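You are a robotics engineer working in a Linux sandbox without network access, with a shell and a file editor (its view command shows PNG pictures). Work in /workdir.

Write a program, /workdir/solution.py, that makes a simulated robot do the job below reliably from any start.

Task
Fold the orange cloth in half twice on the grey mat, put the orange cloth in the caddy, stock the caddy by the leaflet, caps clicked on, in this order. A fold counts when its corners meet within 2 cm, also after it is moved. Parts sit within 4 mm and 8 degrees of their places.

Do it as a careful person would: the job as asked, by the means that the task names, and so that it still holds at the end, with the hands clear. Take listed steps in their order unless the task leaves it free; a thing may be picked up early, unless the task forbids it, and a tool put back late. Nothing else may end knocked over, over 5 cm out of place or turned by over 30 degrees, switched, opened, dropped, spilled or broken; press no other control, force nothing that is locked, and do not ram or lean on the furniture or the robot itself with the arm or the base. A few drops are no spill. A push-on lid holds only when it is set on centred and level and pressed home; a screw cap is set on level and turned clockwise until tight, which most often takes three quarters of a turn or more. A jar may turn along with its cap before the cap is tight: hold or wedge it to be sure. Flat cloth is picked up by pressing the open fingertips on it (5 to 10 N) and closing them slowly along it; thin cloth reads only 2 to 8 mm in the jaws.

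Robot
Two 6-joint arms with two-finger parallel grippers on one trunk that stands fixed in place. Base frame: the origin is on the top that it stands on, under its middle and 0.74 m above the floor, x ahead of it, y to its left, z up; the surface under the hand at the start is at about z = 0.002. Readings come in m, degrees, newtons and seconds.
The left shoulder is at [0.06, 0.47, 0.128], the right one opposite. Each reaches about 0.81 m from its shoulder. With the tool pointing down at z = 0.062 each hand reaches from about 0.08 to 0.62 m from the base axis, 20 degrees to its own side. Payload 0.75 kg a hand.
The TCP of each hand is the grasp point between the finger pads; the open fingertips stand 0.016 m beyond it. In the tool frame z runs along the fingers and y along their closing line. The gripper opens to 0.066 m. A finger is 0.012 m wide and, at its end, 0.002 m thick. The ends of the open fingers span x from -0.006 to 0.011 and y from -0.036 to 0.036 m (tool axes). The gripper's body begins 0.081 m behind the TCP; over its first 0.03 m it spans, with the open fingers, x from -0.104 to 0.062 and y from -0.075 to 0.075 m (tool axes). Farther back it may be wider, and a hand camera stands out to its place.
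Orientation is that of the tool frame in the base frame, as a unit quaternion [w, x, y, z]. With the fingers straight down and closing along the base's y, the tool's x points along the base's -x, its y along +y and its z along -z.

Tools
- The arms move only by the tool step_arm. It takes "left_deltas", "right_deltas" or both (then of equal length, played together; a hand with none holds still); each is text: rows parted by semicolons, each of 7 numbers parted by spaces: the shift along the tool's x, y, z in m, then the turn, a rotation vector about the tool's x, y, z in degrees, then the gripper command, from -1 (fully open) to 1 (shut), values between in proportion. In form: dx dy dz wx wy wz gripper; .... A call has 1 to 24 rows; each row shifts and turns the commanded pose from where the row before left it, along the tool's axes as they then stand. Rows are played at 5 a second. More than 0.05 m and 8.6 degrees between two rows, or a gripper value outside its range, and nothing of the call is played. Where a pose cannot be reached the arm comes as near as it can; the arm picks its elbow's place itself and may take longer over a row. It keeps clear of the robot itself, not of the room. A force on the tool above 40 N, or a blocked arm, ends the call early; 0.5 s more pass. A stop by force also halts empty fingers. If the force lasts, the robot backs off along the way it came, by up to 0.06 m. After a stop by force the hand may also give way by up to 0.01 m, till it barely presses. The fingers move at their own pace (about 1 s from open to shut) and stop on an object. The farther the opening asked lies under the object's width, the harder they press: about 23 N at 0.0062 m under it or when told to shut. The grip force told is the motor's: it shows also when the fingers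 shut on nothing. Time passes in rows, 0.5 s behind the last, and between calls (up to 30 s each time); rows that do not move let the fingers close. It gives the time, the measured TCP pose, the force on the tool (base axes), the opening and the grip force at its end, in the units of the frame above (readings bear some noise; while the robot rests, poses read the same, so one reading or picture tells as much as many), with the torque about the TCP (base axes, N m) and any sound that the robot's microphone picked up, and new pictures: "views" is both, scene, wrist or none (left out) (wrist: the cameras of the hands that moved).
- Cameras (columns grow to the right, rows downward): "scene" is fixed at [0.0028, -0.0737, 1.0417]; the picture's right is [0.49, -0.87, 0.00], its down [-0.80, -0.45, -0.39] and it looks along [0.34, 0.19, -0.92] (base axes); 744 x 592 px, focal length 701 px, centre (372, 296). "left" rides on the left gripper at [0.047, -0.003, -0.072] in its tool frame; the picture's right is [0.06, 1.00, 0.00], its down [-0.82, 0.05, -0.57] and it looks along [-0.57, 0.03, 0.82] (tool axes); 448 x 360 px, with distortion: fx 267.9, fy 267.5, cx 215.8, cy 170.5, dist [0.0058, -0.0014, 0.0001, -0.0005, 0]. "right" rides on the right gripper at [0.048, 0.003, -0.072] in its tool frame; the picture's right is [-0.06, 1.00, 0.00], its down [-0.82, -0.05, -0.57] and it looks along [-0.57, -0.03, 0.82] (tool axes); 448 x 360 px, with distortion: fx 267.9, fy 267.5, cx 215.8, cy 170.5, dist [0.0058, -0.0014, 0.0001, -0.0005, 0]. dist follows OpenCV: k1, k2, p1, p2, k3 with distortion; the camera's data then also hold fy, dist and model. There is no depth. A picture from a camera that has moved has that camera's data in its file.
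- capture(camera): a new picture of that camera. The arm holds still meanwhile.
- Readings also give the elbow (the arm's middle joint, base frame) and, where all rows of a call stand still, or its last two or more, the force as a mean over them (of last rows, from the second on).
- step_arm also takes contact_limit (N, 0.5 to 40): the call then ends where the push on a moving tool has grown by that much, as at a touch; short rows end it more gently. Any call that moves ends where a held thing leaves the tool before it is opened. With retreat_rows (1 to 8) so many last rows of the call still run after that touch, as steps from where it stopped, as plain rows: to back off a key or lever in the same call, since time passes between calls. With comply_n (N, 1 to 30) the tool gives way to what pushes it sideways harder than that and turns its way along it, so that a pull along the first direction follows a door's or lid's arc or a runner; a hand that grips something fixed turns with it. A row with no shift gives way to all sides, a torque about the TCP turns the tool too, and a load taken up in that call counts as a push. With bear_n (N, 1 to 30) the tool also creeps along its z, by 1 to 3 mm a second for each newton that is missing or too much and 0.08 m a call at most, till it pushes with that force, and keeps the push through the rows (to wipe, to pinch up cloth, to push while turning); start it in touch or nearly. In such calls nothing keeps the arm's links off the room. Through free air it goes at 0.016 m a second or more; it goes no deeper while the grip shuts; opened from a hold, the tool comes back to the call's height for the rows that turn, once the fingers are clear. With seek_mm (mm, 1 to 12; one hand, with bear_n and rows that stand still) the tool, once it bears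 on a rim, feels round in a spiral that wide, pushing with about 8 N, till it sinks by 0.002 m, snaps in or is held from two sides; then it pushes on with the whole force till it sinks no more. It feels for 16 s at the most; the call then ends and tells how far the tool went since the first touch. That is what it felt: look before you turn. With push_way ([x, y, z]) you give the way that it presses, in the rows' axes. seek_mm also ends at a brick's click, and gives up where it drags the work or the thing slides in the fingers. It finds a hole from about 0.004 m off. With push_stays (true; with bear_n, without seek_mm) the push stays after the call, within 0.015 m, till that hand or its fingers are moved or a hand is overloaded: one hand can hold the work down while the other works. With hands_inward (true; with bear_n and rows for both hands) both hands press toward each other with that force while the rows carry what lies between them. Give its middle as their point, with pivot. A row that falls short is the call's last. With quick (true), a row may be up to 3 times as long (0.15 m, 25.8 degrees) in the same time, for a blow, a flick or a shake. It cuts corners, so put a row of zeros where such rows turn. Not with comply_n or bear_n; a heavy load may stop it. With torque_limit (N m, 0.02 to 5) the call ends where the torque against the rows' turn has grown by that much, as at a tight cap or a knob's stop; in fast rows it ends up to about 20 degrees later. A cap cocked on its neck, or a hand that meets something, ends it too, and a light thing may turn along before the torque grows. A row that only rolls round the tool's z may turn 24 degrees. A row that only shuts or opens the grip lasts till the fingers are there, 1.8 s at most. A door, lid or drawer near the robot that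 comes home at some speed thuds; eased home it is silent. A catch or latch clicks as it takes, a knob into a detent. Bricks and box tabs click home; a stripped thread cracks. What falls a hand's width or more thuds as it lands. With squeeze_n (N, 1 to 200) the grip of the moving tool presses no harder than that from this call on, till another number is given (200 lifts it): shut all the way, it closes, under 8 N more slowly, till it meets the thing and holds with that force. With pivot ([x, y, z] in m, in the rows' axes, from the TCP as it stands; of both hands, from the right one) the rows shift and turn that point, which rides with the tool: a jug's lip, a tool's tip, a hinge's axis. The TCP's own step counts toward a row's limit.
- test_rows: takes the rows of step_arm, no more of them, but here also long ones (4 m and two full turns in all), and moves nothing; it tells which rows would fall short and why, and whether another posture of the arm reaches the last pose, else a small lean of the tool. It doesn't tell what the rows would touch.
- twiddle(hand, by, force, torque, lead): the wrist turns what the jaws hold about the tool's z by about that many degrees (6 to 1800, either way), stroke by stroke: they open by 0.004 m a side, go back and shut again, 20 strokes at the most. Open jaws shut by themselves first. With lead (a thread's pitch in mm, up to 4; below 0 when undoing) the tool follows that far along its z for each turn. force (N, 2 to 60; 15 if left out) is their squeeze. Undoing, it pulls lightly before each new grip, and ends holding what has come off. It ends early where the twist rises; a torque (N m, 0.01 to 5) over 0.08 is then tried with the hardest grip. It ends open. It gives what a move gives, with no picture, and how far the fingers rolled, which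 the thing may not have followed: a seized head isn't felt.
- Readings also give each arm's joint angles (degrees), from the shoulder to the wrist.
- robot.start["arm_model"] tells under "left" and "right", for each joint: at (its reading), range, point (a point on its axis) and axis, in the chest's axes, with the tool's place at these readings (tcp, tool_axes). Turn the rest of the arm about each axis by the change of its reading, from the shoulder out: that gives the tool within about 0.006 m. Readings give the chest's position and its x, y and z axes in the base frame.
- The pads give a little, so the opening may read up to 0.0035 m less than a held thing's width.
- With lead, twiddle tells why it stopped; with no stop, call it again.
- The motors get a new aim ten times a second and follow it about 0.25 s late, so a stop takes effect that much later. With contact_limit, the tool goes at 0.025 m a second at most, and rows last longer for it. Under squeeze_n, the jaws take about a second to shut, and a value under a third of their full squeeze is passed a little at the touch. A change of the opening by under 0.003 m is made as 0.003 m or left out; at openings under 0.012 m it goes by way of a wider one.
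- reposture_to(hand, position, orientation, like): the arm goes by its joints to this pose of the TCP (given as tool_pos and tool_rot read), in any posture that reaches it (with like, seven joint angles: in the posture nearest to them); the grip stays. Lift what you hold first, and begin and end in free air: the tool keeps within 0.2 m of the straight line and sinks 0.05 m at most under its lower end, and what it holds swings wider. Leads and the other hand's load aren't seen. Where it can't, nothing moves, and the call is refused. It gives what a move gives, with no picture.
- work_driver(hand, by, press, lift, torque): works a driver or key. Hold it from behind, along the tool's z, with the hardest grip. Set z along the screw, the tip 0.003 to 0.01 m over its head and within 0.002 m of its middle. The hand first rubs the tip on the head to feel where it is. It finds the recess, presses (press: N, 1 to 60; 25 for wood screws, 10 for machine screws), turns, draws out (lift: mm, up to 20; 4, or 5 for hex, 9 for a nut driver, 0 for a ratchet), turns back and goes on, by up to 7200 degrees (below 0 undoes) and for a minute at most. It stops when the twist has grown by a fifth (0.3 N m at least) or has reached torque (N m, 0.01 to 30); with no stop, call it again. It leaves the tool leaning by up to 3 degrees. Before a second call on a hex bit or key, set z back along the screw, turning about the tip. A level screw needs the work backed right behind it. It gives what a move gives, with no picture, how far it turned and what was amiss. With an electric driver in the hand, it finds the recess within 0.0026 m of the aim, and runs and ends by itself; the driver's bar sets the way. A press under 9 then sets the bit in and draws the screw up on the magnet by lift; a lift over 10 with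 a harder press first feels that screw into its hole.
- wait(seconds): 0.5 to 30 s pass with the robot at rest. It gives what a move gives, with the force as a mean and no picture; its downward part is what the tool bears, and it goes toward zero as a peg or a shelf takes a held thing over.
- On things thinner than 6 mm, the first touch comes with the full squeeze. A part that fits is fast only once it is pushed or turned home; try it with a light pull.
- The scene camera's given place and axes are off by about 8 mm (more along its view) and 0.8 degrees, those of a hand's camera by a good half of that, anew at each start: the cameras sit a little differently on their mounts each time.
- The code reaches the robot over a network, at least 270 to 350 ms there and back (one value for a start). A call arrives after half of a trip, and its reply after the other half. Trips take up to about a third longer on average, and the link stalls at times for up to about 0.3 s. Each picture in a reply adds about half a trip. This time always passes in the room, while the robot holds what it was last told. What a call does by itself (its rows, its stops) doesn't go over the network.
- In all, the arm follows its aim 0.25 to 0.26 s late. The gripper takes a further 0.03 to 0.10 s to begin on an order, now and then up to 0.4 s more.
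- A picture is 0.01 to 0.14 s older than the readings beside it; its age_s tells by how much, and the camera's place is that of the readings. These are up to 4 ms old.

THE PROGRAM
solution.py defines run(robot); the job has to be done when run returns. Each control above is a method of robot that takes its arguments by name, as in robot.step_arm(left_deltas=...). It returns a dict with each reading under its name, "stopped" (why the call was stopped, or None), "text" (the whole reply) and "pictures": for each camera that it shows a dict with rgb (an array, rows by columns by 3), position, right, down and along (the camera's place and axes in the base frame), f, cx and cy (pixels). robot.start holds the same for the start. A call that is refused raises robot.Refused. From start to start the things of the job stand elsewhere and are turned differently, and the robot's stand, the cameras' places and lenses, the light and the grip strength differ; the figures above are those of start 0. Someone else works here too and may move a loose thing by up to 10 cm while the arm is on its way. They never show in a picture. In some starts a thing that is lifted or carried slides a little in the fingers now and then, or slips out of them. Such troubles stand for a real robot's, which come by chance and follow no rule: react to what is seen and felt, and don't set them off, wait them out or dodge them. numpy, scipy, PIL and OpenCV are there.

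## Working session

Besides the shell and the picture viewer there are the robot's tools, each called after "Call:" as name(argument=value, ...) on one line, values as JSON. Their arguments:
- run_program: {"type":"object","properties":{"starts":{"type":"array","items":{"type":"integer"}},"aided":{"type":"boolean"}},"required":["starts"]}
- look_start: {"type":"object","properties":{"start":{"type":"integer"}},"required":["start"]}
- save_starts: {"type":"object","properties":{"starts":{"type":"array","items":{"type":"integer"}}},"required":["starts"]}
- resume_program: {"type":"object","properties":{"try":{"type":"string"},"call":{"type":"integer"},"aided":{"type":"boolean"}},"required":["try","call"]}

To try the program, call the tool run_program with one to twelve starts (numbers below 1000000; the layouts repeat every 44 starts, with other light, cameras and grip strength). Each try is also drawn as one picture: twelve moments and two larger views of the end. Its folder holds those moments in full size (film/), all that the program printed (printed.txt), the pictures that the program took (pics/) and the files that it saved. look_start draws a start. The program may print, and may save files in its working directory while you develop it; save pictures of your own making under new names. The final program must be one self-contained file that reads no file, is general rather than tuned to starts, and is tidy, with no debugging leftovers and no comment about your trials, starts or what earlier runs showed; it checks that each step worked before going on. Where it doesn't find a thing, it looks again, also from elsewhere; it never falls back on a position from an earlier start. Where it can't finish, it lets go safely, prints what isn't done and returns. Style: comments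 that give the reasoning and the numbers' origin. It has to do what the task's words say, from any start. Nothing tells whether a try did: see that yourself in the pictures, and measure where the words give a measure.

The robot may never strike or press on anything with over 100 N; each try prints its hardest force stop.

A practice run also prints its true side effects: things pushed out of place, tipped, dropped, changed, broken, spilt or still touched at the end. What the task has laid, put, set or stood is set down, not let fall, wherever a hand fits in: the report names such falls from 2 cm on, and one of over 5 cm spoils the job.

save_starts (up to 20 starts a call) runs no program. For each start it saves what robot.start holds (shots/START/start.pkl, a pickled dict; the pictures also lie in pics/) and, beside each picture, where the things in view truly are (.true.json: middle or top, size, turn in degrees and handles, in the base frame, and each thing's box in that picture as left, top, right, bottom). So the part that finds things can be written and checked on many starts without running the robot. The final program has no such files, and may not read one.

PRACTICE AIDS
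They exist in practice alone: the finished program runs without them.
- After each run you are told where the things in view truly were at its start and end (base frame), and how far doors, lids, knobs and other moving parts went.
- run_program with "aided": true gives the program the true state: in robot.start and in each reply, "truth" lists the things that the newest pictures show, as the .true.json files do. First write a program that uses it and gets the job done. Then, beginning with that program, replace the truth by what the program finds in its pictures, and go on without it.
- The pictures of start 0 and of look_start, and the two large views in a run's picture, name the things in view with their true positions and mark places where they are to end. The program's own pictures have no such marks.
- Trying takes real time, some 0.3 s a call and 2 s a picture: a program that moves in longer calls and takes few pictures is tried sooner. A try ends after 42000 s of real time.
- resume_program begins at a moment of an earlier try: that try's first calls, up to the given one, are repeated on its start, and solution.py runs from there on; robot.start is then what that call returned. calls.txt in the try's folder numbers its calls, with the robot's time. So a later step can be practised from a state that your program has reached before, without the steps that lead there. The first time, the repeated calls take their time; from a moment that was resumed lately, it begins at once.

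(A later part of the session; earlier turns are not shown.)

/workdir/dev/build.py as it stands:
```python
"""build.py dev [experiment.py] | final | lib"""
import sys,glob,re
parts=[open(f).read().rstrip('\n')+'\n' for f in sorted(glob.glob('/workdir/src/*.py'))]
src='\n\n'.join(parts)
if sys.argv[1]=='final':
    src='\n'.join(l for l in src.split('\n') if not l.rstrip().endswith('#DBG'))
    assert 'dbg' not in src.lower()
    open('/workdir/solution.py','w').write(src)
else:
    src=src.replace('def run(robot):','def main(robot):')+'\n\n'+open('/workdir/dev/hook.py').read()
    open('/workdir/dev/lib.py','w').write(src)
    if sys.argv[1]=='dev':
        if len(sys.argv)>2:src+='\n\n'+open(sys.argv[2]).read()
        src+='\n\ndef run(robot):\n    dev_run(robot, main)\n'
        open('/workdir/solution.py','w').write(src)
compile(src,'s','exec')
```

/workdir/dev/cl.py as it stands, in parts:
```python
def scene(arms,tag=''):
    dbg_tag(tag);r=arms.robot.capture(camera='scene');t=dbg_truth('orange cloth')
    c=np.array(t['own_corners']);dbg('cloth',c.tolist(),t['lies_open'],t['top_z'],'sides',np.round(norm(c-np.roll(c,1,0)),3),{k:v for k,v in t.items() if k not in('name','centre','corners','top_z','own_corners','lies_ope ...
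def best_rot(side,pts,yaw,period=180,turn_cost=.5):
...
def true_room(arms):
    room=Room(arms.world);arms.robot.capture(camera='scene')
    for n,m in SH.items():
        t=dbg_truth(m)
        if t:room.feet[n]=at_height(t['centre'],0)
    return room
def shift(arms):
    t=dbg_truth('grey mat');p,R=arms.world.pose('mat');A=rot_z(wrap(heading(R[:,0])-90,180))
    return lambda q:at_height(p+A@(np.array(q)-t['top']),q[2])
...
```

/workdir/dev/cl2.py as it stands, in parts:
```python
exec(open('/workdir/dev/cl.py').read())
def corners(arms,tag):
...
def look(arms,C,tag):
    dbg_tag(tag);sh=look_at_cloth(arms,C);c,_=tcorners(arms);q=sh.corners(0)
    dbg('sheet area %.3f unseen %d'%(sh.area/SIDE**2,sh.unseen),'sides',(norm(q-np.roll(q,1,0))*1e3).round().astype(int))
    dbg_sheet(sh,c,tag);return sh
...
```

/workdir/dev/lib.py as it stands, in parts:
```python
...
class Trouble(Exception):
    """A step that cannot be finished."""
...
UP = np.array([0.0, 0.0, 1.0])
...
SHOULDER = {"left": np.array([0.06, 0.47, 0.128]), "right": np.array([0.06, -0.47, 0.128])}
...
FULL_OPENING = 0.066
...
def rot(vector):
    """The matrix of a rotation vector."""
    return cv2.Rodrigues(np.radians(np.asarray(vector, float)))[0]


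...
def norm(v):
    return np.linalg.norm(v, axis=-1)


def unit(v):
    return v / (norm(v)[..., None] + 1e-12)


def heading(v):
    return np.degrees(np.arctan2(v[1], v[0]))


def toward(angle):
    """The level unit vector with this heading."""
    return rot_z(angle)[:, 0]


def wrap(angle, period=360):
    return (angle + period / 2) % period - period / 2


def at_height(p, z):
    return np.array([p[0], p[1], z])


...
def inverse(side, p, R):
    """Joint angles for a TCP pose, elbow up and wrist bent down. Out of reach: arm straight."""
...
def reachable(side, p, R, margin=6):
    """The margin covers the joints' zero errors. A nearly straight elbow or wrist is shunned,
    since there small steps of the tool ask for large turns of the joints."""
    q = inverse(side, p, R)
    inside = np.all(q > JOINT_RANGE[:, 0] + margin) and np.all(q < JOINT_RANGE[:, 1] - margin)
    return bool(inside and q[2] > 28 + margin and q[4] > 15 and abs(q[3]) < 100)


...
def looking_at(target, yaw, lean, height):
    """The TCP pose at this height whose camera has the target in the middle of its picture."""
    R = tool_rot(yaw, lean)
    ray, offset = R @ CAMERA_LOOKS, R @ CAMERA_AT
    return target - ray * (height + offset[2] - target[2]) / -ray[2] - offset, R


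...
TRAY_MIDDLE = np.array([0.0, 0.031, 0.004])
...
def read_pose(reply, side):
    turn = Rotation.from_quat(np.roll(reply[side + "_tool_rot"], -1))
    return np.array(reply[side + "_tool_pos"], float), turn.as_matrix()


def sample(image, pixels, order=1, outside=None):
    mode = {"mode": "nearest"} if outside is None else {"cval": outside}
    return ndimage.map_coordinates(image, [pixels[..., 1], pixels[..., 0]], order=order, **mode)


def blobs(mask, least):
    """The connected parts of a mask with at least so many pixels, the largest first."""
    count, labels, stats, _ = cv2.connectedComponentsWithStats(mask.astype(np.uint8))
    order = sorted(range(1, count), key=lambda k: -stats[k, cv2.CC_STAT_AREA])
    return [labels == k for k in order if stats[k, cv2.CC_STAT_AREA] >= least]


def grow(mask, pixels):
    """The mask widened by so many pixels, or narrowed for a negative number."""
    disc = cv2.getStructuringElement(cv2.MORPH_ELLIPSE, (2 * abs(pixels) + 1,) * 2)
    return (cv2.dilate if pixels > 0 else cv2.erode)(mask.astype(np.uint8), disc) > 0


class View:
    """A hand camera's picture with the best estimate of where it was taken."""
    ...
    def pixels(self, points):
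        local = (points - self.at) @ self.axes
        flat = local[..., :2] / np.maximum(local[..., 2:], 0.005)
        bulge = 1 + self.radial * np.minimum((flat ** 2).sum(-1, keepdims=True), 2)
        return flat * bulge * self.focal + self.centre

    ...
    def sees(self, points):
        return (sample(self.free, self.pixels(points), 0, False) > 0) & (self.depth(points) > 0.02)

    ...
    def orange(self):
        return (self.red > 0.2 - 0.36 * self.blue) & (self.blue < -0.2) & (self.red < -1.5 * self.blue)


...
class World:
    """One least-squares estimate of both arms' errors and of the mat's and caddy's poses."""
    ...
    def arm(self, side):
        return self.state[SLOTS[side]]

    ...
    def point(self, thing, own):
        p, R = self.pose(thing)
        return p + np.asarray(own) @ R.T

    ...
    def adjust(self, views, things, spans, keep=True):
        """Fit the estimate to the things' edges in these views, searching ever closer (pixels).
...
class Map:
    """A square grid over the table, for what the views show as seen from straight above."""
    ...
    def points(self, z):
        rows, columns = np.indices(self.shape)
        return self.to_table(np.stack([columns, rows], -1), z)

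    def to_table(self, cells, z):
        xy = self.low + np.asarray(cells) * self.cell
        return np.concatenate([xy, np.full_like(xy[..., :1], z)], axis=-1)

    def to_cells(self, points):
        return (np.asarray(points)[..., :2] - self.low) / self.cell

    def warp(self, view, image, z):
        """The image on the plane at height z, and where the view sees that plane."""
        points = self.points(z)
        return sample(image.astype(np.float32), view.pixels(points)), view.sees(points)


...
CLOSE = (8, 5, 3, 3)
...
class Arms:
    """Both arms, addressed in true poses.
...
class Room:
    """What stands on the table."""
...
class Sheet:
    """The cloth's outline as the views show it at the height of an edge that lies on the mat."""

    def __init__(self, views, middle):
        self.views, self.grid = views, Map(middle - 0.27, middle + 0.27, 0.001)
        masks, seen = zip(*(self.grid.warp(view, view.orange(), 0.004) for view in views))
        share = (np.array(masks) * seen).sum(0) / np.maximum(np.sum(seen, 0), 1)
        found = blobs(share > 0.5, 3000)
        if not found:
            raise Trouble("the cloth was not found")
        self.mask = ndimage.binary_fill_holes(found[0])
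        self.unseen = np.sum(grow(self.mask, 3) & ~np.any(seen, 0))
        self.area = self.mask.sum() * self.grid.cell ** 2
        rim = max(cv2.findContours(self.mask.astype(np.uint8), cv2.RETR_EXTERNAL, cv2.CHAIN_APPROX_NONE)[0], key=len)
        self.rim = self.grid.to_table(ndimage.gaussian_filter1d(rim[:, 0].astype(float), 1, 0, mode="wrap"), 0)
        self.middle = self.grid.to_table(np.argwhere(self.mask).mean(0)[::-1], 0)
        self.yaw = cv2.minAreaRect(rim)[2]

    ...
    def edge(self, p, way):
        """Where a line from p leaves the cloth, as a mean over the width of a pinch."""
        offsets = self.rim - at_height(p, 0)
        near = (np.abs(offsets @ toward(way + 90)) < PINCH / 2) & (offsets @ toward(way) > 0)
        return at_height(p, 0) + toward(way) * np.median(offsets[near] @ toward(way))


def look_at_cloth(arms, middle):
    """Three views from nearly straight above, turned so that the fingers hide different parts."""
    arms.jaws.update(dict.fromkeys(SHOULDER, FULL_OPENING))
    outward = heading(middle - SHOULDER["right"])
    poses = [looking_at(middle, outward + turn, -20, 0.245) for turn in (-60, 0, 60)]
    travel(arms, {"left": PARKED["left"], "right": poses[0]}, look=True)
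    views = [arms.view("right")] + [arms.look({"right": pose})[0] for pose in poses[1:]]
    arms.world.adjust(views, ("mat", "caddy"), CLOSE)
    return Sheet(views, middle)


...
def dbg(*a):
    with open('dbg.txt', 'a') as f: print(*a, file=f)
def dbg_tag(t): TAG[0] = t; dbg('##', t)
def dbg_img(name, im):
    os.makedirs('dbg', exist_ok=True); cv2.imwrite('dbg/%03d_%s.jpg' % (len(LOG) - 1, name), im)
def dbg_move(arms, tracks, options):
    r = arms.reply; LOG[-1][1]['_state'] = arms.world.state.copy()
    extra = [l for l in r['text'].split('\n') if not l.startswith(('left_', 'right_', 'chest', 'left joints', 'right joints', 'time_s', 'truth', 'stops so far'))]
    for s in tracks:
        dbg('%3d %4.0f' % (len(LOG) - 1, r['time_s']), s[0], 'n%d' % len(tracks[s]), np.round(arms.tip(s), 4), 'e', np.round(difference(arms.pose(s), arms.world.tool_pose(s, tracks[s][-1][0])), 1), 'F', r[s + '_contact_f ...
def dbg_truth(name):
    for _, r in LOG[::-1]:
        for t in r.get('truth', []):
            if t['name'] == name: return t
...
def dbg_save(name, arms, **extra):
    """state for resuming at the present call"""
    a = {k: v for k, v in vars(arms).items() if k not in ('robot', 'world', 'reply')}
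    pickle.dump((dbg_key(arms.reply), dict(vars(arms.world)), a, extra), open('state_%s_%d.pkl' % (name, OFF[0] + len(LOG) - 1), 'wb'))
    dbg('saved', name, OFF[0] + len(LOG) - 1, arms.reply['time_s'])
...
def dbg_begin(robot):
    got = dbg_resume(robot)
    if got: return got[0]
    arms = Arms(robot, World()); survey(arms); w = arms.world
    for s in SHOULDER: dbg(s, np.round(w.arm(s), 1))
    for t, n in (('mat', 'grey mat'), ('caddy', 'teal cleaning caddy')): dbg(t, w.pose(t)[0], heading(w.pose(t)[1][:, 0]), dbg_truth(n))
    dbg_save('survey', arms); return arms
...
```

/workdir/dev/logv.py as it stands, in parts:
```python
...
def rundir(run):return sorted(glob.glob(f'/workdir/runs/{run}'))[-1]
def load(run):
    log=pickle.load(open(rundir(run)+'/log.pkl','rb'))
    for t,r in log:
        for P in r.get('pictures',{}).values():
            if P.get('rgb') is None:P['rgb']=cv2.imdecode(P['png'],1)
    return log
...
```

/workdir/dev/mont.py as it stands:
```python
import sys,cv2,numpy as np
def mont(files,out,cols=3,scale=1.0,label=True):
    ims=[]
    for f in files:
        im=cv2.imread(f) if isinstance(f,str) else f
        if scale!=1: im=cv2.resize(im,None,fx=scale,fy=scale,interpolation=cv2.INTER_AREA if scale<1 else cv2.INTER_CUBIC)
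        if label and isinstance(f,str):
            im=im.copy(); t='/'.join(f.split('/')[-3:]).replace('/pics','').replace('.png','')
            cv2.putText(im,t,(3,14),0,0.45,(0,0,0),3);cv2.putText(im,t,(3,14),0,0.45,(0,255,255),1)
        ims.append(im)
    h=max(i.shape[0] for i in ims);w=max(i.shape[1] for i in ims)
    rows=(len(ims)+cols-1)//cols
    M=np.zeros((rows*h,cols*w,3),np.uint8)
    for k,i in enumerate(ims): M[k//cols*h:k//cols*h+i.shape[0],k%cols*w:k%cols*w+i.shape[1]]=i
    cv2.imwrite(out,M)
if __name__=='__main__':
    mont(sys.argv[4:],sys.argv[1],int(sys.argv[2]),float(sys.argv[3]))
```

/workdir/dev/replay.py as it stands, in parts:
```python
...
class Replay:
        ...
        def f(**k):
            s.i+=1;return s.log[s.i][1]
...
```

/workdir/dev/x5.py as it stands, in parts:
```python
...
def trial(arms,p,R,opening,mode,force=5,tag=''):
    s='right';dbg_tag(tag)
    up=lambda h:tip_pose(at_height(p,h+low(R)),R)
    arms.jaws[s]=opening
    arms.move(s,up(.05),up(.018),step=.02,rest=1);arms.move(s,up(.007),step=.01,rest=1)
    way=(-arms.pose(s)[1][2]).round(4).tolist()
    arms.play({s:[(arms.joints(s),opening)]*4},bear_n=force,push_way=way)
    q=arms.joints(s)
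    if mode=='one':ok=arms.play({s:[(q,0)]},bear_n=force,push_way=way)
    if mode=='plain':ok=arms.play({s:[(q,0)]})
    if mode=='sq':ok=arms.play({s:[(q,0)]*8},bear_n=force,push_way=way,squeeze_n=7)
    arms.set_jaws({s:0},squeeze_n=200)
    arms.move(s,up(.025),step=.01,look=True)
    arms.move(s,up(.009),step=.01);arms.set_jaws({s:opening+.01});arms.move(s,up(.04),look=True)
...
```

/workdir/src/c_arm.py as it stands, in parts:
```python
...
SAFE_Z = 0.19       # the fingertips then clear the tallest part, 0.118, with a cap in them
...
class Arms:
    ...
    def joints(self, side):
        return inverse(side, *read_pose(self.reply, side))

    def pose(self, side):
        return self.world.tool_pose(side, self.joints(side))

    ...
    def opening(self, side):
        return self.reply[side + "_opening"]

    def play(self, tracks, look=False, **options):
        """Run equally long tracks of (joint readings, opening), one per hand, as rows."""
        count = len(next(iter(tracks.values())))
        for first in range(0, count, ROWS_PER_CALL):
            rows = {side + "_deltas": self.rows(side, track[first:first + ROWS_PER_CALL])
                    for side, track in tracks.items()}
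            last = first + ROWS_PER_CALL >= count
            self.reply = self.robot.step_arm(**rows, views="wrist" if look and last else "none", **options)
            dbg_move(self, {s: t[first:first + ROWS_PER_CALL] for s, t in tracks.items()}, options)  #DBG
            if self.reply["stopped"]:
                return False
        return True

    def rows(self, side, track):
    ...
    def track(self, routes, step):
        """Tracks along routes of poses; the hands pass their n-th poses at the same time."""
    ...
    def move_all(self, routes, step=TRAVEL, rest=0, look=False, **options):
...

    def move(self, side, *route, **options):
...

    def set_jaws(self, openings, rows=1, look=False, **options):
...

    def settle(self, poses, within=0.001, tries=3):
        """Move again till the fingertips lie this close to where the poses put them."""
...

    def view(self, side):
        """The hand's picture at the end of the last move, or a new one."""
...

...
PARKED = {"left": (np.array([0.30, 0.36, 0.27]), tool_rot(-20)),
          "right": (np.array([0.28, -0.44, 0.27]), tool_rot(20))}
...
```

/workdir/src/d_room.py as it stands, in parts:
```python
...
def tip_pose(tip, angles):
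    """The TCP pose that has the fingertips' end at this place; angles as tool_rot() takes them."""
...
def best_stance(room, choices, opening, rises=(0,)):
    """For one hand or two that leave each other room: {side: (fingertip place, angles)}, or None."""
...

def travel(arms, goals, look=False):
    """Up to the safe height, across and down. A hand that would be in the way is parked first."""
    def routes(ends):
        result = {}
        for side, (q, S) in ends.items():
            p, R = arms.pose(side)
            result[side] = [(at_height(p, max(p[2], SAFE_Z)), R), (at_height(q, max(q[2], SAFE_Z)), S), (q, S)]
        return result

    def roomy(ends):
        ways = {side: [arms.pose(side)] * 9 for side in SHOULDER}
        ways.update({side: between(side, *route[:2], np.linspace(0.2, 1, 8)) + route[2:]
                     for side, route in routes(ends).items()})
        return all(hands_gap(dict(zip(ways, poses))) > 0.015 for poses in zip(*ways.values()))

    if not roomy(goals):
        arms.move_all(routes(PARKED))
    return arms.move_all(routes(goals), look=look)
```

```bash
cd /workdir; python - <<'E'
import re
p='src/c_arm.py';s=open(p).read()
s=s.replace('''            if self.reply["stopped"]:
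                return False
        return True
''','''            if self.reply["stopped"] or "out of reach" in self.reply["text"]:
                return False
        return True
''')
open(p,'w').write(s)
p='src/d_room.py';s=open(p).read()
s=s.replace('''def travel(arms, goals, look=False):''','''def aloft(side, pose):
    """The pose lifted to the safe height, and drawn toward the shoulder if that overstretches the arm."""
    p, R = at_height(pose[0], max(pose[0][2], SAFE_Z)), pose[1]
    while inverse(side, p, R)[2] < 42:
        p = p + 0.005 * unit(at_height(SHOULDER[side] - p, 0))
    return p, R


def travel(arms, goals, look=False):''')
s=s.replace('''        result = {}
        for side, (q, S) in ends.items():
            p, R = arms.pose(side)
            result[side] = [(at_height(p, max(p[2], SAFE_Z)), R), (at_height(q, max(q[2], SAFE_Z)), S), (q, S)]
        return result
''','''        return {side: [aloft(side, arms.pose(side)), aloft(side, end), end] for side, end in ends.items()}
''')
open(p,'w').write(s)
E
cat > src/f_sheet.py <<'E'
# ---------------------------------------------------------------------------------------------
# Seeing the cloth
# ---------------------------------------------------------------------------------------------

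SIDE = 0.278        # of the cloth, as it measures lying flat
CLOTH_Z = 0.004     # the top of one layer on the mat


class Sheet:
    """The cloth's outline as the views show it at the height of an edge that lies on the mat."""

    def __init__(self, views, middle):
        self.views, self.grid = views, Map(middle - 0.3, middle + 0.3, 0.001)
        masks, seen = zip(*(self.grid.warp(view, view.orange(), CLOTH_Z) for view in views))
        self.share = (np.array(masks) * seen).sum(0) / np.maximum(np.sum(seen, 0), 1)
        found = blobs(self.share > 0.5, 3000)
        if not found:
            raise Trouble("the cloth was not found")
        self.mask = ndimage.binary_fill_holes(found[0])
        self.unseen = np.sum(grow(self.mask, 3) & ~np.any(seen, 0))
        self.area = self.mask.sum() * self.grid.cell ** 2 / SIDE ** 2
        self.middle = self.grid.to_table(np.argwhere(self.mask).mean(0)[::-1], 0)
        rim = max(cv2.findContours(self.mask.astype(np.uint8), cv2.RETR_EXTERNAL, cv2.CHAIN_APPROX_NONE)[0], key=len)
        self.yaw = cv2.minAreaRect(rim)[2]
        # The outline runs anticlockwise, with a point for each mm.
        rim = ndimage.gaussian_filter1d(rim[::-1, 0].astype(float), 1, 0, mode="wrap")
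        run = np.r_[0, np.cumsum(norm(np.diff(rim, axis=0)))]
        self.rim = self.grid.to_table(np.stack([np.interp(np.arange(run[-1]), run, c) for c in rim.T], 1), 0)

    def border(self, way):
        """The straight line along the side that faces about this way, as (point, outward heading)."""
        way += wrap(self.yaw - way, 90)
        offsets = self.rim - self.middle
        out, along = offsets @ toward(way), offsets @ toward(way + 90)
        keep = (out > 0) & (np.abs(along) < 0.75 * np.abs(along).max())
        fit = least_squares(lambda line: line[0] + line[1] * along[keep] - out[keep], [np.median(out[keep]), 0],
                            loss="cauchy", f_scale=0.001).x
        return self.middle + toward(way) * fit[0], way - np.degrees(np.arctan(fit[1]))

    def frame(self, way):
        """Where the four borders meet, anticlockwise from the corner ahead and to the left."""
        lines = [self.border(way + 90 * k) for k in range(4)]
        normals = np.array([toward(h)[:2] for _, h in lines])
        reach = np.array([p @ toward(h) for p, h in lines])
        return np.array([at_height(np.linalg.solve(normals[[k, k - 3]], reach[[k, k - 3]]), 0) for k in range(4)])

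    def nearest(self, p):
        return self.rim[np.argmin(norm(self.rim - at_height(p, 0)))]

    def edge(self, p, way):
        """Where a line from p leaves the cloth, as a mean over the width of a pinch."""
        offsets = self.rim - at_height(p, 0)
        near = (np.abs(offsets @ toward(way + 90)) < 0.016) & (offsets @ toward(way) > 0)
        return at_height(p, 0) + toward(way) * np.median(offsets[near] @ toward(way))

    def peaks(self):
        """Points of the outline that may be corners: (doubt, point, inward heading).

        A corner that lies free is sharp, square and at the same place in all views; the end of a
        fold is blunter, and as it stands higher the views disagree about it.
        """
        def chords(mm):
            return [unit(np.roll(self.rim, -sign * mm, 0) - self.rim) for sign in (1, -1)]

        def angles(mm):
            ahead, behind = chords(mm)
            return np.degrees(np.arctan2(np.cross(ahead, behind)[:, 2], (ahead * behind).sum(1))) % 360

        fine, mid, coarse = angles(5), angles(11), angles(22)
        disputed = ndimage.uniform_filter(4 * self.share * (1 - self.share), 21)
        result = []
        for k in np.flatnonzero((mid == ndimage.minimum_filter1d(mid, 31, mode="wrap")) & (mid < 145)):
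            doubt = max(0, fine[k] - 105) + abs(mid[k] - 92) / 2 + abs(coarse[k] - 88) / 2
            doubt += 200 * sample(disputed, self.grid.to_cells(self.rim[k:k + 1]))[0]
            result.append((doubt, self.rim[k], heading(sum(chords(22))[k])))
        return sorted(result, key=lambda peak: peak[0])


def look_at_cloth(arms, middle):
    """Three views from nearly straight above, turned so that the fingers hide different parts."""
    arms.jaws.update(dict.fromkeys(SHOULDER, FULL_OPENING))
    outward = heading(middle - SHOULDER["right"])
    poses = [looking_at(middle, outward + turn, -20, 0.245) for turn in (60, 0, -60)]
    travel(arms, {"left": PARKED["left"], "right": poses[0]}, look=True)
    views = [arms.view("right")] + [arms.look({"right": pose})[0] for pose in poses[1:]]
    arms.world.adjust(views, ("mat", "caddy"), CLOSE)
    return Sheet(views, middle)
E
cat > src/g_cloth.py <<'E'
# ---------------------------------------------------------------------------------------------
# Handling the cloth
# ---------------------------------------------------------------------------------------------

PINCH = 0.032       # a narrower pinch raises too low a pleat to hold
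WEDGE = 0.062
MARGIN = 0.010
LEANS = range(-30, 46, 5)
BANKS = (0, -15, 15, -30, 30, -45, 45)


def raised(stance, z):
    """Poses with the lowest corner of the fingertips, which are 0.01 wide, at this height."""
    return {side: tip_pose(at_height(tip, z + 0.005 * abs(np.sin(np.radians(angles[1])))), angles)
            for side, (tip, angles) in stance.items()}


def one_step(poses):
    return {side: [pose] for side, pose in poses.items()}


def shifted(arms, side, shift):
    p, R = arms.pose(side)
    return p + shift, R


def rise(arms, sides, height=0.05):
    return arms.move_all({side: [shifted(arms, side, UP * 0.02), shifted(arms, side, UP * height)]
                          for side in sides}, step=0.012)


def bear(arms, side, opening, rows, force=5, **options):
    """Press straight down with the 5 N that take hold of cloth."""
    return arms.play({side: [(arms.joints(side), opening)] * rows}, bear_n=force,
                     push_way=(-arms.pose(side)[1][2]).round(4).tolist(), **options)


def come_down(arms, stance, opening, top=CLOTH_Z):
    """Bring the fingertips to just over the cloth; the arms are too stiff to go further unfelt."""
    arms.jaws.update(dict.fromkeys(stance, opening))
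    travel(arms, raised(stance, top + 0.05), look=True)
    arms.move_all(one_step(raised(stance, top + 0.012)), step=0.01, rest=1)
    arms.settle(raised(stance, top + 0.008), 0.0015)
    arms.move_all(one_step(raised(stance, top + 0.004)), rest=1)


def holds_cloth(arms, side):
    return arms.opening(side) > 0.0014


def corner_choices(corner, along, across):
    """Pinches at a corner with the pleat along one edge, so that it sends no wave into the cloth."""
    tip = corner + toward(along) * 0.009 + toward(across) * (PINCH / 2 + 0.004)
    return [(2 * abs(off), tip, (along + flip + off, lean, 0))
            for flip in (0, 180) for off in range(-48, 49, 8) for lean in LEANS]


def edge_choices(edge, inward):
    """Pinches whose pleat runs inward from an edge."""
    return [(3 * abs(off), edge + toward(inward) * 0.01, (inward + flip + off, lean, 0))
            for flip in (0, 180) for off in (0, -6, 6, -12, 12) for lean in LEANS]


def margin_choices(edge, inward, inset):
    """The same with the fingertips leaning so that only their outer corners touch, at this inset."""
    return [(0, edge + toward(inward) * (inset + 0.005 * np.cos(np.radians(lean))), (inward + flip, sign * lean, 0))
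            for flip, sign in ((0, 1), (180, -1)) for lean in LEANS if lean >= 10]


def carried(room, before, tips, turns):
    """A stance at new places, with the hands turned along with the cloth and tilted as need be."""
    choices = {side: [(abs(off) + np.hypot(lean - angles[1], bank - angles[2]) / 2, tips[side],
                       (angles[0] + turns[side] + off, lean, bank))
                      for off in (0, -12, 12, -24, 24) for lean in LEANS for bank in BANKS]
               for side, (_, angles) in before.items()}
    return best_stance(room, choices, 0)


def plan_laying(room, stance, ends, turns, way, length, drag):
    """Stances that lift the cloth clear, brush its hem on the mat and draw it along way to the ends.

    The hands go further than they sink, by drag, which sweeps the hem back and pulls it straight.
    """
    def places(back, z):
        return {side: at_height(end - toward(way) * back, z) for side, end in ends.items()}

    top, plan = length + 0.02, []
    for tips, turned in (({side: at_height(tip, top) for side, (tip, _) in stance.items()}, dict.fromkeys(stance, 0)),
                         (places(length + drag, top), turns), (places(length - 0.025, length - 0.03), turns),
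                         (places(0.012, 0.03), turns), (places(0, 0.014), turns)):
        before = {side: (None, (stance[side][1][0], *(plan[-1] if plan else stance)[side][1][1:])) for side in stance}
        plan.append(carried(room, before, tips, turned))
        if plan[-1] is None:
            return None
    return plan
E
cat > dev/cl3.py <<'E'
exec(open('/workdir/dev/cl.py').read())
def tcorners(arms):
    t=dbg_truth('orange cloth');f=shift(arms);c=np.array([f(q) for q in t['own_corners']])
    dbg('cloth',(c*1e3).round().astype(int).tolist(),t['lies_open'],t['top_z'],'sides',(norm(c-np.roll(c,1,0))*1e3).round().astype(int),'diag',(norm(c[:2]-c[2:])*1e3).round().astype(int))
    return c
def show(x):dbg('plan',[{s[0]:np.round(np.r_[st[s][0][:2]*1e3,wrap(st[s][1][0]),st[s][1][1:]]).astype(int).tolist() for s in st} if st else None for st in x or [None]])
def centre(room):
    m=room.world.pose('mat')[0];return np.array([m[0]-.035,np.clip(-.11,m[1]-.06,m[1]+.06),0])
def look(arms,C,tag):
    dbg_tag(tag);sh=look_at_cloth(arms,C);c=tcorners(arms);q=sh.frame(-28 if tag=='strip' else 0)
    dbg('sheet area %.3f unseen %d'%(sh.area,sh.unseen),'sides',(norm(q-np.roll(q,1,0))*1e3).round().astype(int),'gaps',[int(norm(sh.nearest(p)-p)*1e3) for p in q])
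    dbg_sheet(sh,c,tag);dbg_save(tag,arms,C=C);return sh
def dbg_sheet(sh,c,tag,half=.19):
    cell=half/300;u=np.arange(half,-half,-cell)[:600];m=sh.middle;X,Y=np.meshgrid(m[0]+u,m[1]+u,indexing='ij');P=np.stack([X,Y,X*0+.004],-1)
    acc=np.zeros((600,600,3));n=np.zeros((600,600,1))
    for v in sh.views:
        px=v.pixels(P).astype(np.float32);im=cv2.remap(np.ascontiguousarray(v.rgb[...,::-1]),px[...,0],px[...,1],cv2.INTER_CUBIC);s=v.sees(P)[...,None];acc+=im*s;n+=s
    im=(acc/np.maximum(n,1)).astype(np.uint8);f=lambda p:(int((m[1]+half-p[1])/cell),int((m[0]+half-p[0])/cell))
    for k,p in enumerate(c):cv2.circle(im,f(p),4,(0,255,0),2);cv2.putText(im,str(k),f(p),0,.8,(255,255,255),2)
    if sh.area<.9 and tag[:4] in('heap','laid'):
        for d,p,h in sh.peaks():cv2.line(im,f(p),f(p-toward(h)*.015),(255,255,0),2);cv2.putText(im,'%d'%d,f(p-toward(h)*.025+[-.004,.01,0]),0,.8,(255,255,0),2)
    cv2.putText(im,os.getcwd().split('/')[-1].replace('start','')+' '+tag,(3,28),0,1,(0,255,255),2);dbg_img('S_'+tag,im)
COUNT=[0]
def pinch(arms,side):
    v=(COUNT[0]+int(os.getcwd().split('start')[-1].split('_')[0]))%3;COUNT[0]+=1;t=arms.reply['time_s']
    bear(arms,side,arms.jaws[side],5,2 if v==2 else 5,squeeze_n=200)
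    bear(arms,side,0,1,2 if v==2 else 5,**({'squeeze_n':20} if v==1 else {}));a=(arms.opening(side),arms.reply[side+'_grasp_force']);t=arms.reply['time_s']-t
    if a[1]<15:arms.play({side:[(arms.joints(side),0)]*3},squeeze_n=21)
    dbg('pinch v%d %.0fs'%(v,t),a,(arms.opening(side),arms.reply[side+'_grasp_force']))
def take(arms,st,opening=PINCH,top=CLOTH_Z):
    come_down(arms,st,opening,top)
    for s in st:pinch(arms,s)
    arms.move_all(one_step(raised(st,.04)),step=.008,look=True)
    ok=all(holds_cloth(arms,s) for s in st)
    if not ok:dbg('## MISS',[arms.opening(s) for s in st]);arms.move_all(one_step(raised(st,.014)),step=.008);let_go(arms,st)
    return ok
def let_go(arms,sides,opening=.026):
    arms.set_jaws(dict.fromkeys(sides,opening),rows=2);rise(arms,sides)
def lay(arms,plan):
    for stance,step,rest in zip(plan,(.015,.015,.012,.012,.006),(2,4,0,0,1)):
        if not arms.move_all({s:[tip_pose(*stance[s])] for s in stance},step=step,rest=rest):dbg('## STOP',arms.reply['stopped'])
def slide(arms,shifts,force=4,step=.008):
    t=arms.track({s:[shifted(arms,s,d)] for s,d in shifts.items()},step)
    return arms.play({s:[(arms.joints(s),arms.jaws[s])]*4+x+x[-1:] for s,x in t.items()},bear_n=force)
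def tug(arms,room,points,shifts):
    st=best_stance(room,{s:[(0,at_height(p,.004),(yaw,lean,0)) for yaw in range(0,360,20) for lean in LEANS] for s,p in points.items()},0,(0,.05));show([st])
    come_down(arms,st,0);slide(arms,shifts);rise(arms,st)
def spread(arms,room,sh):
    C=centre(room);pairs=[]
    for a,b in itertools.permutations(sh.peaks()[:7],2):
        d=norm(a[1]-b[1]);u=heading(a[1]-b[1])
        if not(.1<d<SIDE+.008 and abs(wrap(u-90))<100):continue
        g=np.sign((sh.middle-a[1])@toward(u+90))
        pairs.append((a[0]+b[0]+(abs(wrap(a[2]-u-135*g))+abs(wrap(b[2]-u-45*g)))/4+300*max(0,.2-d)+abs(wrap(u-90))/8,a,b,g))
    for cost,a,b,g in sorted(pairs,key=lambda p:p[0]):
        al={'left':a[2]+45*g,'right':b[2]-45*g}
        st=best_stance(room,{'left':corner_choices(at_height(a[1],.004),al['left'],a[2]-45*g),'right':corner_choices(at_height(b[1],.004),al['right'],b[2]+45*g)},PINCH,(0,.05))
        if st is None:continue
        turns={'left':wrap(-90-al['left']),'right':wrap(90-al['right'])}
        ends={s:C+np.array([SIDE/2+.02,k*(SIDE/2-.01),0]) for s,k in(('left',1),('right',-1))}
        plan=plan_laying(room,st,ends,turns,0,SIDE-.03,.04)
        if plan:break
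    else:raise Trouble('no pair')
    dbg('## pair',round(cost),a[1],b[1],g);show([st]);show(plan)
    if not take(arms,st):return
    # stretch
    arms.move_all(one_step(raised(st,.07)),step=.012)
    u=unit(at_height(st['left'][0]-st['right'][0],0));more=(SIDE-.02-norm(st['left'][0]-st['right'][0]))/2
    lay(arms,plan);let_go(arms,st,.034)
def smooth(arms,room,sh,way,far):
    q=sh.frame(0);pair,ways=((1,2),(135,-135)) if way<0 else ((0,3),(45,-45))
    c=[sh.nearest(q[k]+toward(w)*.02) for k,w in zip(pair,ways)]
    want=max(0,SIDE+.001-norm(c[0]-c[1]))/2;u=unit(c[0]-c[1])
    tug(arms,room,{s:p-toward(w)*.016 for s,p,w in zip(SHOULDER,c,ways)},{s:np.array([way*far,0,0])+u*want*np.sign(w) for s,w in zip(SHOULDER,ways)})
def flatten(arms,room):
    C=centre(room);sh=look(arms,C+[.04,0,0],'heap');tugs=0
    for k in range(5):
        if sh.area>.975:return sh
        if sh.area>.86 and tugs<2:
            if tugs:smooth(arms,room,sh,1,.04);sh=look(arms,C,'fwd')
            smooth(arms,room,sh,-1,.05);tugs+=1;sh=look(arms,C,'tug')
        else:spread(arms,room,sh);tugs=0;sh=look(arms,C+[.03,0,0],'laid')
    return sh
def fold(arms,room,choices,M,U,drag,opening,top):
    st=best_stance(room,choices,opening,(0,.05));show([st]);d=st['left'][0]-st['right'][0]
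    ends={'left':M+toward(U)*norm(d)/2,'right':M-toward(U)*norm(d)/2}
    plan=plan_laying(room,st,ends,dict.fromkeys(st,wrap(U-heading(d))),U-90,SIDE/2,drag);show(plan)
    if not take(arms,dict(list(st.items())),opening,top):return False
    lay(arms,plan);let_go(arms,st);return True
def fold1(arms,room,sh):
    C=centre(room);q=sh.frame(0);L=SIDE/2-MARGIN/2
    P={'left':q[1]+unit(q[0]-q[1])*L,'right':q[2]+unit(q[3]-q[2])*L};u=heading(P['left']-P['right'])
    ch={s:edge_choices(at_height(sh.edge(P[s]+toward(h)*.05,h+180),.004),h) for s,h in(('left',u+180),('right',u))}
    fold(arms,room,ch,C+[.055,-.045,0],62,.05,PINCH,.004);return look(arms,C,'strip')
def fold2(arms,room,sh):
    C=centre(room);q=sh.frame(-28);op,cl=(q[1]+q[2])/2,(q[0]+q[3])/2;u=heading(op-cl);n=toward(u)
    op,cl=sh.edge(op-n*.05,u),sh.edge(cl+n*.05,u+180)
    ch={'left':margin_choices(at_height(op,.005),u+180,.004),'right':margin_choices(at_height(cl,.005),u,.005)}
    fold(arms,room,ch,C+[.09,.03,0],100,.07,PINCH+.004,.005);return look(arms,C,'packet')
def stow(arms,room,sh):
    q=sh.frame(10);inw=heading(q[3]-q[1]);tip=at_height(q[1]+toward(inw)*.022,.003);w=arms.world
    st=best_stance(room,{'left':[(0,tip,(inw+f,l,0)) for f in(0,180) for l in LEANS]},WEDGE,(0,.05));show([st])
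    yaw=heading(w.pose('caddy')[1][:,0]);way=135+wrap(yaw,90);mid=w.point('caddy',TRAY_MIDDLE);L=SIDE/2*2**.5-.022
    end=mid+toward(way)*(L-SIDE/4*2**.5);ang=(st['left'][1][0]+wrap(way+180-inw),0,0)
    travel(arms,{'right':PARKED['right']})
    if not take(arms,st,WEDGE,.003):return
    arms.move('left',aloft('left',tip_pose(at_height(tip,L+.07),st['left'][1])),step=.015,rest=2);scene(arms,'hang')
    arms.move('left',tip_pose(at_height(end-toward(way)*(L+.01),L+.07),(ang[0],15,0)),step=.015,rest=5);scene(arms,'over')
    arms.move('left',tip_pose(at_height(end-toward(way)*(L+.01),L+.02),(ang[0],15,0)),tip_pose(at_height(end-toward(way)*(L-.04),L-.025),(ang[0],10,0)),tip_pose(at_height(end-toward(way)*.012,.035),ang),step=.01);scene(arms,'low')
    arms.move('left',tip_pose(at_height(end,.012),ang),step=.006,rest=1,look=True)
    let_go(arms,['left'],.05);dbg_tag('tray');travel(arms,{'left':looking_at(mid,-30,-15,.22)},look=True);c=tcorners(arms)
    v=arms.view('left');dbg_sheet(Sheet([v],mid),c,'tray');dbg_save('tray',arms)
E
cat > dev/x12.py <<'E'
exec(open('/workdir/dev/cl3.py').read())
def main(robot):
    arms=dbg_begin(robot);room=true_room(arms)
    sh=flatten(arms,room);sh=fold1(arms,room,sh)
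    if not .47<sh.area<.58:return
    sh=fold2(arms,room,sh)
    if sh.area<.33:stow(arms,room,sh)
E
python dev/build.py dev dev/x12.py; cat dev/replay.py | head -20; cat dev/p1.py
```

```text
import sys;sys.path.insert(0,'/workdir/dev')
from lib import *
import lib
from logv import load,rundir
from mont import mont
lib.dbg_move=lambda *a:None
lib.dbg=lambda *a:print(*a)
class Replay:
    Refused=Exception
    def __init__(s,run):
        s.log=load(run);s.start=s.log[0][1];s.i=0
    def __getattr__(s,n):
        def f(**k):
            s.i+=1;return s.log[s.i][1]
        return f
def draw(v,things=('mat','caddy'),scale=1):
    im=cv2.resize(np.ascontiguousarray(v.rgb[...,::-1]),None,fx=scale,fy=scale,interpolation=cv2.INTER_CUBIC)
    w=v.world
    for t,es in(('mat',[MAT_EDGES]),('caddy',[CADDY_EDGES,RIM_EDGES])):
        if t not in things or t not in w.rough:continue
import sys;sys.path.insert(0,'/workdir/dev')
from replay import *
import json,os
NAMES=['white spray bottle','red air blower','yellow swab tube','green putty pot','blue bottle cap','black tube cap','green pot lid']
def truth(k):return {t['name']:t for t in json.load(open(f'/workdir/shots/{k}/pics/000_scene.true.json'))['things']}
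def data(run):
    log=load(run);import glob
    f=glob.glob(rundir(run)+'/state_survey_*.pkl')[0];k,wd,a,e=pickle.load(open(f,'rb'));w=World();vars(w).update(wd)
    T={}
    for t,r in log:
        for x in r.get('truth',[]):T.setdefault(x['name'],x)
    views=[];close={}
    for i,(t,r) in enumerate(log[1:]):
        for s in SHOULDER:
            if s in r.get('pictures',{}):
                v=View(r,s,w)
                if t.startswith('close'):close[t[6:]]=v
                else:views.append(v)
    return w,T,views,close
if __name__=='__main__':
    ims=[]
    for k in map(int,sys.argv[1:]):
        w,T,views,close=data(f'012_start{k}')
        for n in NAMES:
            if n not in close:ims.append(np.zeros((300,220,3),np.uint8));continue
            v=close[n];c=v.pixels(np.array(T[n]['centre']));S=1.6 if n in NAMES[:3] else 3
            M=np.array([[S,0,110-S*c[0]],[0,S,150-S*c[1]]]);im=cv2.warpAffine(np.ascontiguousarray(v.rgb[...,::-1]),M,(220,300),flags=cv2.INTER_CUBIC);ims.append(im)
    mont(ims,'dev/v/a.png',7)
```

```bash
cd /workdir; cat > dev/fake.py <<'E'
"""a robot that only adds up its rows, for catching exceptions"""
import sys;sys.path.insert(0,'/workdir/dev')
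from replay import *
class Fake:
    Refused=Exception
    def __init__(s,reply):
        s.start=dict(reply);s.start['pictures']={};s.r=dict(s.start);s.n=0;s.pose={k:read_pose(reply,k) for k in SHOULDER}
    def step_arm(s,**k):
        r=dict(s.r);s.n+=1
        for side in SHOULDER:
            if side+'_deltas' not in k:continue
            p,R=s.pose[side];rows=k[side+'_deltas'].split(';');assert len(rows)<=24
            for row in rows:
                v=np.array(row.split(),float);assert norm(v[:3])<=.05 and norm(v[3:6])<=8.6,v
                p=p+R@v[:3];R=R@rot(v[3:6]);q=inverse(side,p,R)
                if not reachable(side,p,R,0):print('unreachable',side,p,q)
            s.pose[side]=p,R;r[side+'_tool_pos']=p;r[side+'_tool_rot']=np.roll(Rotation.from_matrix(R).as_quat(),1)
            r[side+'_opening']=max(.002,(1-v[6])/2*.066);r[side+'_grasp_force']=20.
        r['stopped']=None;r['text']='';r['time_s']+=len(rows)*.2+.8;s.r=r;return r
    def capture(s,**k):return {'pictures':{}}
def state(run,name):
    f=sorted(glob.glob(rundir(run)+f'/state_{name}_*.pkl'))[0];k,wd,a,e=pickle.load(open(f,'rb'));w=World();vars(w).update(wd);return w,int(f[:-4].split('_')[-1])
def sheet_at(run,name,log=None,n=3):
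    w,i=state(run,name);log=log or load(run);off=0
    l=open(rundir(run)+'/dbg.txt').readline().split()
    if l[0]=='resumed':off=int(l[1][:-4].split('_')[-1])
    vs=[View(r,'right',w) for t,r in log[:i-off+1] if 'right' in r.get('pictures',{})][-n:]
    w.adjust(vs,('mat','caddy'),CLOSE,keep=False);return Sheet(vs,np.array([.37,-.12,0])),w,log[i-off][1]
import glob
E
cat > dev/t5.py <<'E'
exec(open('/workdir/dev/fake.py').read())
exec(open('/workdir/dev/cl3.py').read())
dbg=print
log=load('018_start10');S={n:sheet_at('018_start10',n,log) for n in('laid','flat','strip','packet')}
sh,w,r=S['laid'];print([(round(d),p.round(3),round(h)) for d,p,h in sh.peaks()]);print(sh.frame(0))
arms=Arms(Fake(r),w);room=Room(w);look=lambda *a:None;scene=look;os.getcwd=lambda:'a_start1'
for f,n in((spread,'laid'),(lambda *a:smooth(*a,-1,.05),'laid'),(lambda *a:smooth(*a,1,.04),'laid'),(fold1,'flat'),(fold2,'strip'),(stow,'packet')):
    t=time.time();n0=arms.robot.n
    try:f(arms,room,S[n][0])
    except Exception as e:traceback.print_exc(limit=-2)
    print(n,arms.robot.n-n0,time.time()-t)
E
python dev/t5.py 2>&1 | cut -c1-330
```

```text
Traceback (most recent call last):
  File "<string>", line 111, in stow
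  File "<string>", line 3, in tcorners
TypeError: 'NoneType' object is not subscriptable
[(39, array([0.209, 0.038, 0.   ]), -46), (56, array([0.474, 0.026, 0.   ]), -154), (57, array([ 0.211, -0.239,  0.   ]), 48), (62, array([0.461, 0.037, 0.   ]), -108), (69, array([ 0.455, -0.247,  0.   ]), 126), (152, array([ 0.463, -0.167,  0.   ]), 169)]
[[ 0.47    0.0329  0.    ]
 [ 0.2062  0.0388  0.    ]
 [ 0.2061 -0.2392  0.    ]
 [ 0.4591 -0.2423  0.    ]]
## pair 97 [0.2086 0.0379 0.    ] [ 0.2113 -0.2386  0.    ] -1.0
plan [{'l': [228, 29, -91, 0, 0], 'r': [231, -229, 93, 0, 0]}]
plan [{'l': [228, 29, -91, 15, 0], 'r': [231, -229, 93, 0, 0]}, {'l': [214, 19, -90, 15, 0], 'r': [214, -239, 90, 0, 0]}, {'l': [279, 19, -90, 15, 0], 'r': [279, -239, 90, 0, 0]}, {'l': [490, 19, -90, 20, 15], 'r': [490, -239, 90, 0, 0]}, {'l': [502, 19, -90, 20, 15], 'r': [502, -239, 90, 0, 0]}]
pinch v1 3s (0.002, 20.0) (0.002, 20.0)
pinch v2 3s (0.002, 20.0) (0.002, 20.0)
laid 17 1.3061151504516602
plan [{'l': [220, 27, 0, 0, 0], 'r': [223, -227, 0, 0, 0]}]
laid 7 0.3091721534729004
plan [{'l': [461, 16, 120, -20, 0], 'r': [445, -234, 0, 0, 0]}]
laid 9 0.3219163417816162
plan [{'l': [334, 27, -90, 0, 0], 'r': [333, -233, 90, 0, 0]}]
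plan [{'l': [334, 27, -90, 10, 0], 'r': [333, -233, 90, 0, 0]}, {'l': [292, 49, -118, 0, 0], 'r': [170, -181, 62, 0, 0]}, {'l': [358, 13, -118, 0, 15], 'r': [236, -216, 62, 0, 0]}, {'l': [448, -34, -118, 5, 30], 'r': [326, -264, 62, 0, 0]}, {'l': [459, -40, -118, 5, 30], 'r': [337, -270, 62, 0, 0]}]
pinch v0 3s (0.002, 20.0) (0.002, 20.0)
pinch v1 3s (0.002, 20.0) (0.002, 20.0)
flat 17 1.2221944332122803
plan [{'l': [279, -87, 152, -25, 0], 'r': [388, -145, -28, -10, 0]}]
plan [{'l': [279, -87, 152, -25, 15], 'r': [388, -145, -28, 0, 0]}, {'l': [216, -56, 100, -20, 15], 'r': [238, -177, -80, 0, 0]}, {'l': [310, -39, 100, -15, 0], 'r': [331, -160, -80, 0, 0]}, {'l': [410, -21, 100, -20, 0], 'r': [432, -143, -80, 0, 0]}, {'l': [422, -19, 100, -20, 0], 'r': [444, -141, -80, 0, 0]}]
pinch v2 3s (0.002, 20.0) (0.002, 20.0)
pinch v0 3s (0.002, 20.0) (0.002, 20.0)
strip 22 1.0602169036865234
plan [{'l': [321, 4, 100, 0, 0]}]
pinch v1 3s (0.002, 20.0) (0.002, 20.0)
unreachable left [0.3362 0.0667 0.2507] [ -55.0149   39.098    25.967    -1.6296  120.2787 -162.636 ]
unreachable left [0.349  0.0721 0.2507] [ -53.4592   44.8638   14.9578   -1.6689  126.3101 -163.1658]
unreachable left [0.359  0.0806 0.248 ] [ -51.9467   45.2428   14.8696   -1.6366  126.8131 -163.6836]
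unreachable left [0.3688 0.0894 0.2452] [ -50.4781   45.6337   14.7821   -1.4513  127.3054 -164.2258]
unreachable left [0.3781 0.0982 0.2424] [ -49.0535   46.0354   14.6943   -1.2443  127.7877 -164.7875]
unreachable left [0.3868 0.1068 0.2395] [ -47.6724   46.4461   14.6066   -1.095   128.2603 -165.3658]
unreachable left [0.3951 0.1154 0.2365] [ -46.3345   46.8655   14.5164   -0.9053  128.7246 -165.9651]
unreachable left [0.403  0.124  0.2335] [ -45.0391   47.2907   14.4271   -0.6767  129.1791 -166.5854]
unreachable left [0.4105 0.1326 0.2305] [ -43.7853   47.7228   14.334    -0.4109  129.6265 -167.2268]
unreachable left [0.4176 0.1411 0.2275] [ -42.5724   48.16     14.238    -0.1092  130.0667 -167.8892]
unreachable left [0.4244 0.1495 0.2245] [ -41.3994   48.6009   14.14      0.2266  130.4995 -168.5723]
unreachable left [0.4308 0.158  0.2215] [ -40.2652   49.0406   14.0477    0.5953  130.9213 -169.2757]
unreachable left [0.4369 0.1663 0.2185] [ -39.1687   49.484    13.9496    0.9953  131.3384 -169.9992]
unreachable left [0.4427 0.1746 0.2155] [ -38.1087   49.9279   13.8502    1.4252  131.7487 -170.7422]
unreachable left [0.4481 0.1827 0.2125] [ -37.0842   50.3702   13.7524    1.8838  132.1511 -171.5043]
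unreachable left [0.4481 0.1827 0.2125] [ -37.0842   50.3702   13.7524    1.8838  132.1511 -171.5043]
unreachable left [0.4481 0.1827 0.2125] [ -37.0842   50.3702   13.7524    1.8838  132.1511 -171.5043]
unreachable left [0.4481 0.1827 0.2125] [ -37.0842   50.3702   13.7524    1.8838  132.1511 -171.5043]
unreachable left [0.4481 0.1827 0.2125] [ -37.0842   50.3702   13.7524    1.8838  132.1511 -171.5043]
unreachable left [0.4481 0.1827 0.2125] [ -37.0842   50.3702   13.7524    1.8838  132.1511 -171.5043]
unreachable left [0.4498 0.1815 0.2087] [ -37.0751   51.4747   12.3565    1.8803  132.4404 -171.3393]
unreachable left [0.4519 0.1797 0.2046] [ -37.0662   51.874    12.3653    1.7537  131.7941 -171.4218]
unreachable left [0.4532 0.1784 0.2009] [ -37.0577   52.2603   12.378     1.6305  131.397  -171.5007]
unreachable left [0.4545 0.1773 0.1973] [ -37.0495   52.6339   12.3946    1.5345  131.0086 -171.5447]
unreachable left [0.4558 0.1763 0.1937] [ -37.0415   52.9978   12.4102    1.5001  130.6311 -171.5667]
unreachable left [0.4571 0.1753 0.1903] [ -37.0338   53.3552   12.4185    1.4665  130.2672 -171.5878]
unreachable left [0.4583 0.1743 0.1869] [ -37.0263   53.7052   12.4229    1.4337  129.9148 -171.6081]
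unreachable left [0.4595 0.1734 0.1836] [ -37.0191   54.04     12.439     1.4013  129.5657 -171.6278]
unreachable left [0.4607 0.1726 0.1803] [ -37.0121   54.3726   12.4419    1.3698  129.2323 -171.6465]
unreachable left [0.4618 0.1717 0.1772] [ -37.0053   54.692    12.454     1.3386  128.9027 -171.6648]
unreachable left [0.4645 0.1706 0.1753] [ -36.8868   54.8303   12.4212    1.2318  128.0876 -171.5107]
unreachable left [0.4674 0.1695 0.1734] [ -36.7645   54.9774   12.3832    1.1249  127.269  -171.3389]
unreachable left [0.4703 0.1685 0.1715] [ -36.6382   55.1288   12.35      1.0177  126.4415 -171.2709]
unreachable left [0.4732 0.1674 0.1695] [ -36.5077   55.2849   12.3213    0.91    125.6049 -171.209 ]
unreachable left [0.4762 0.1663 0.1675] [ -36.3729   55.4485   12.2922    0.8017  124.7613 -171.1415]
unreachable left [0.4792 0.1653 0.1655] [ -36.2333   55.6219   12.2594    0.6927  123.9121 -171.0682]
unreachable left [0.4823 0.1643 0.1634] [ -36.089    55.809    12.2154    0.5829  123.0605 -170.9888]
unreachable left [0.4824 0.1654 0.1728] [ -35.9411   50.8554   19.8978    0.4335  118.6388 -171.1282]
## tray
packet 19 0.15033507347106934
```

```bash
cd /workdir; python - <<'E'
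p='src/g_cloth.py';s=open(p).read()
i=s.index('def plan_laying')
s=s[:i]+'''def glide(length, drag):
    """Stops (way still to go, height) that brush a hanging cloth's hem on the mat and lay it down.

    The hands go further than they sink, by drag, which sweeps the hem back and pulls it straight.
    """
    return [(length + drag, length + 0.02), (length - 0.025, length - 0.03), (0.012, 0.03), (0, 0.014)]


def plan_laying(room, stance, ends, turns, way, stops):
    """Stances that lift the cloth straight up and then go along way to the ends, or None."""
    legs = [({side: at_height(tip, stops[0][1]) for side, (tip, _) in stance.items()}, dict.fromkeys(stance, 0))]
    legs += [({side: at_height(end - toward(way) * back, z) for side, end in ends.items()}, turns) for back, z in stops]
    plan = [stance]
    for tips, turned in legs:
        before = {side: (stance[side][1][0], *plan[-1][side][1][1:]) for side in stance}
        plan.append(carried(room, before, tips, turned))
        if plan[-1] is None:
            return None
    return plan[1:]
'''
s=s.replace("for side, (_, angles) in before.items()}","for side, angles in before.items()}")
open(p,'w').write(s)
p='dev/cl3.py';s=open(p).read()
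s=s.replace("0,SIDE-.03,.04)","0,glide(SIDE-.03,.04))").replace("U-90,SIDE/2,drag)","U-90,glide(SIDE/2,drag))")
s=s.replace("zip(plan,(.015,.015,.012,.012,.006),(2,4,0,0,1))","zip(plan,[.015,.015]+[.012]*(len(plan)-3)+[.006],[2,4]+[0]*(len(plan)-3)+[1])")
i=s.index("    end=mid+toward(way)");j=s.index("    let_go(arms,['left'],.05)")
s=s[:i]+'''    end=mid+toward(way)*(L-SIDE/4*2**.5)
    plan=plan_laying(room,st,{'left':end},{'left':wrap(way+180-inw)},way,[(L+.01,L+.075),(L+.01,L+.02),(L-.04,L-.025),(.012,.035),(0,.013)]);show(plan)
    travel(arms,{'right':PARKED['right']})
    if not take(arms,st,WEDGE,.003):return
    for k in range(2):arms.move('left',tip_pose(*plan[k]['left']),step=.015,rest=3);scene(arms,'hang')
    for k in range(2,6):arms.move('left',tip_pose(*plan[k]['left']),step=.01);k in(3,5) and scene(arms,'low')
'''+s[j:]
open(p,'w').write(s)
E
python dev/build.py dev dev/x12.py; python dev/t5.py 2>&1 | cut -c1-330 | tail -8
```

```text
pinch v2 3s (0.002, 20.0) (0.002, 20.0)
pinch v0 3s (0.002, 20.0) (0.002, 20.0)
strip 22 1.0802786350250244
plan [{'l': [321, 4, 100, 0, 0]}]
plan [{'l': [321, 4, 100, -20, -15]}, {'l': [526, 124, 123, -30, -15]}, {'l': [526, 124, 135, -30, 0]}, {'l': [491, 160, 135, -15, 0]}, {'l': [405, 246, 135, 0, 0]}, {'l': [396, 255, 135, 0, 0]}]
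pinch v1 3s (0.002, 20.0) (0.002, 20.0)
## tray
packet 20 0.6721389293670654
```

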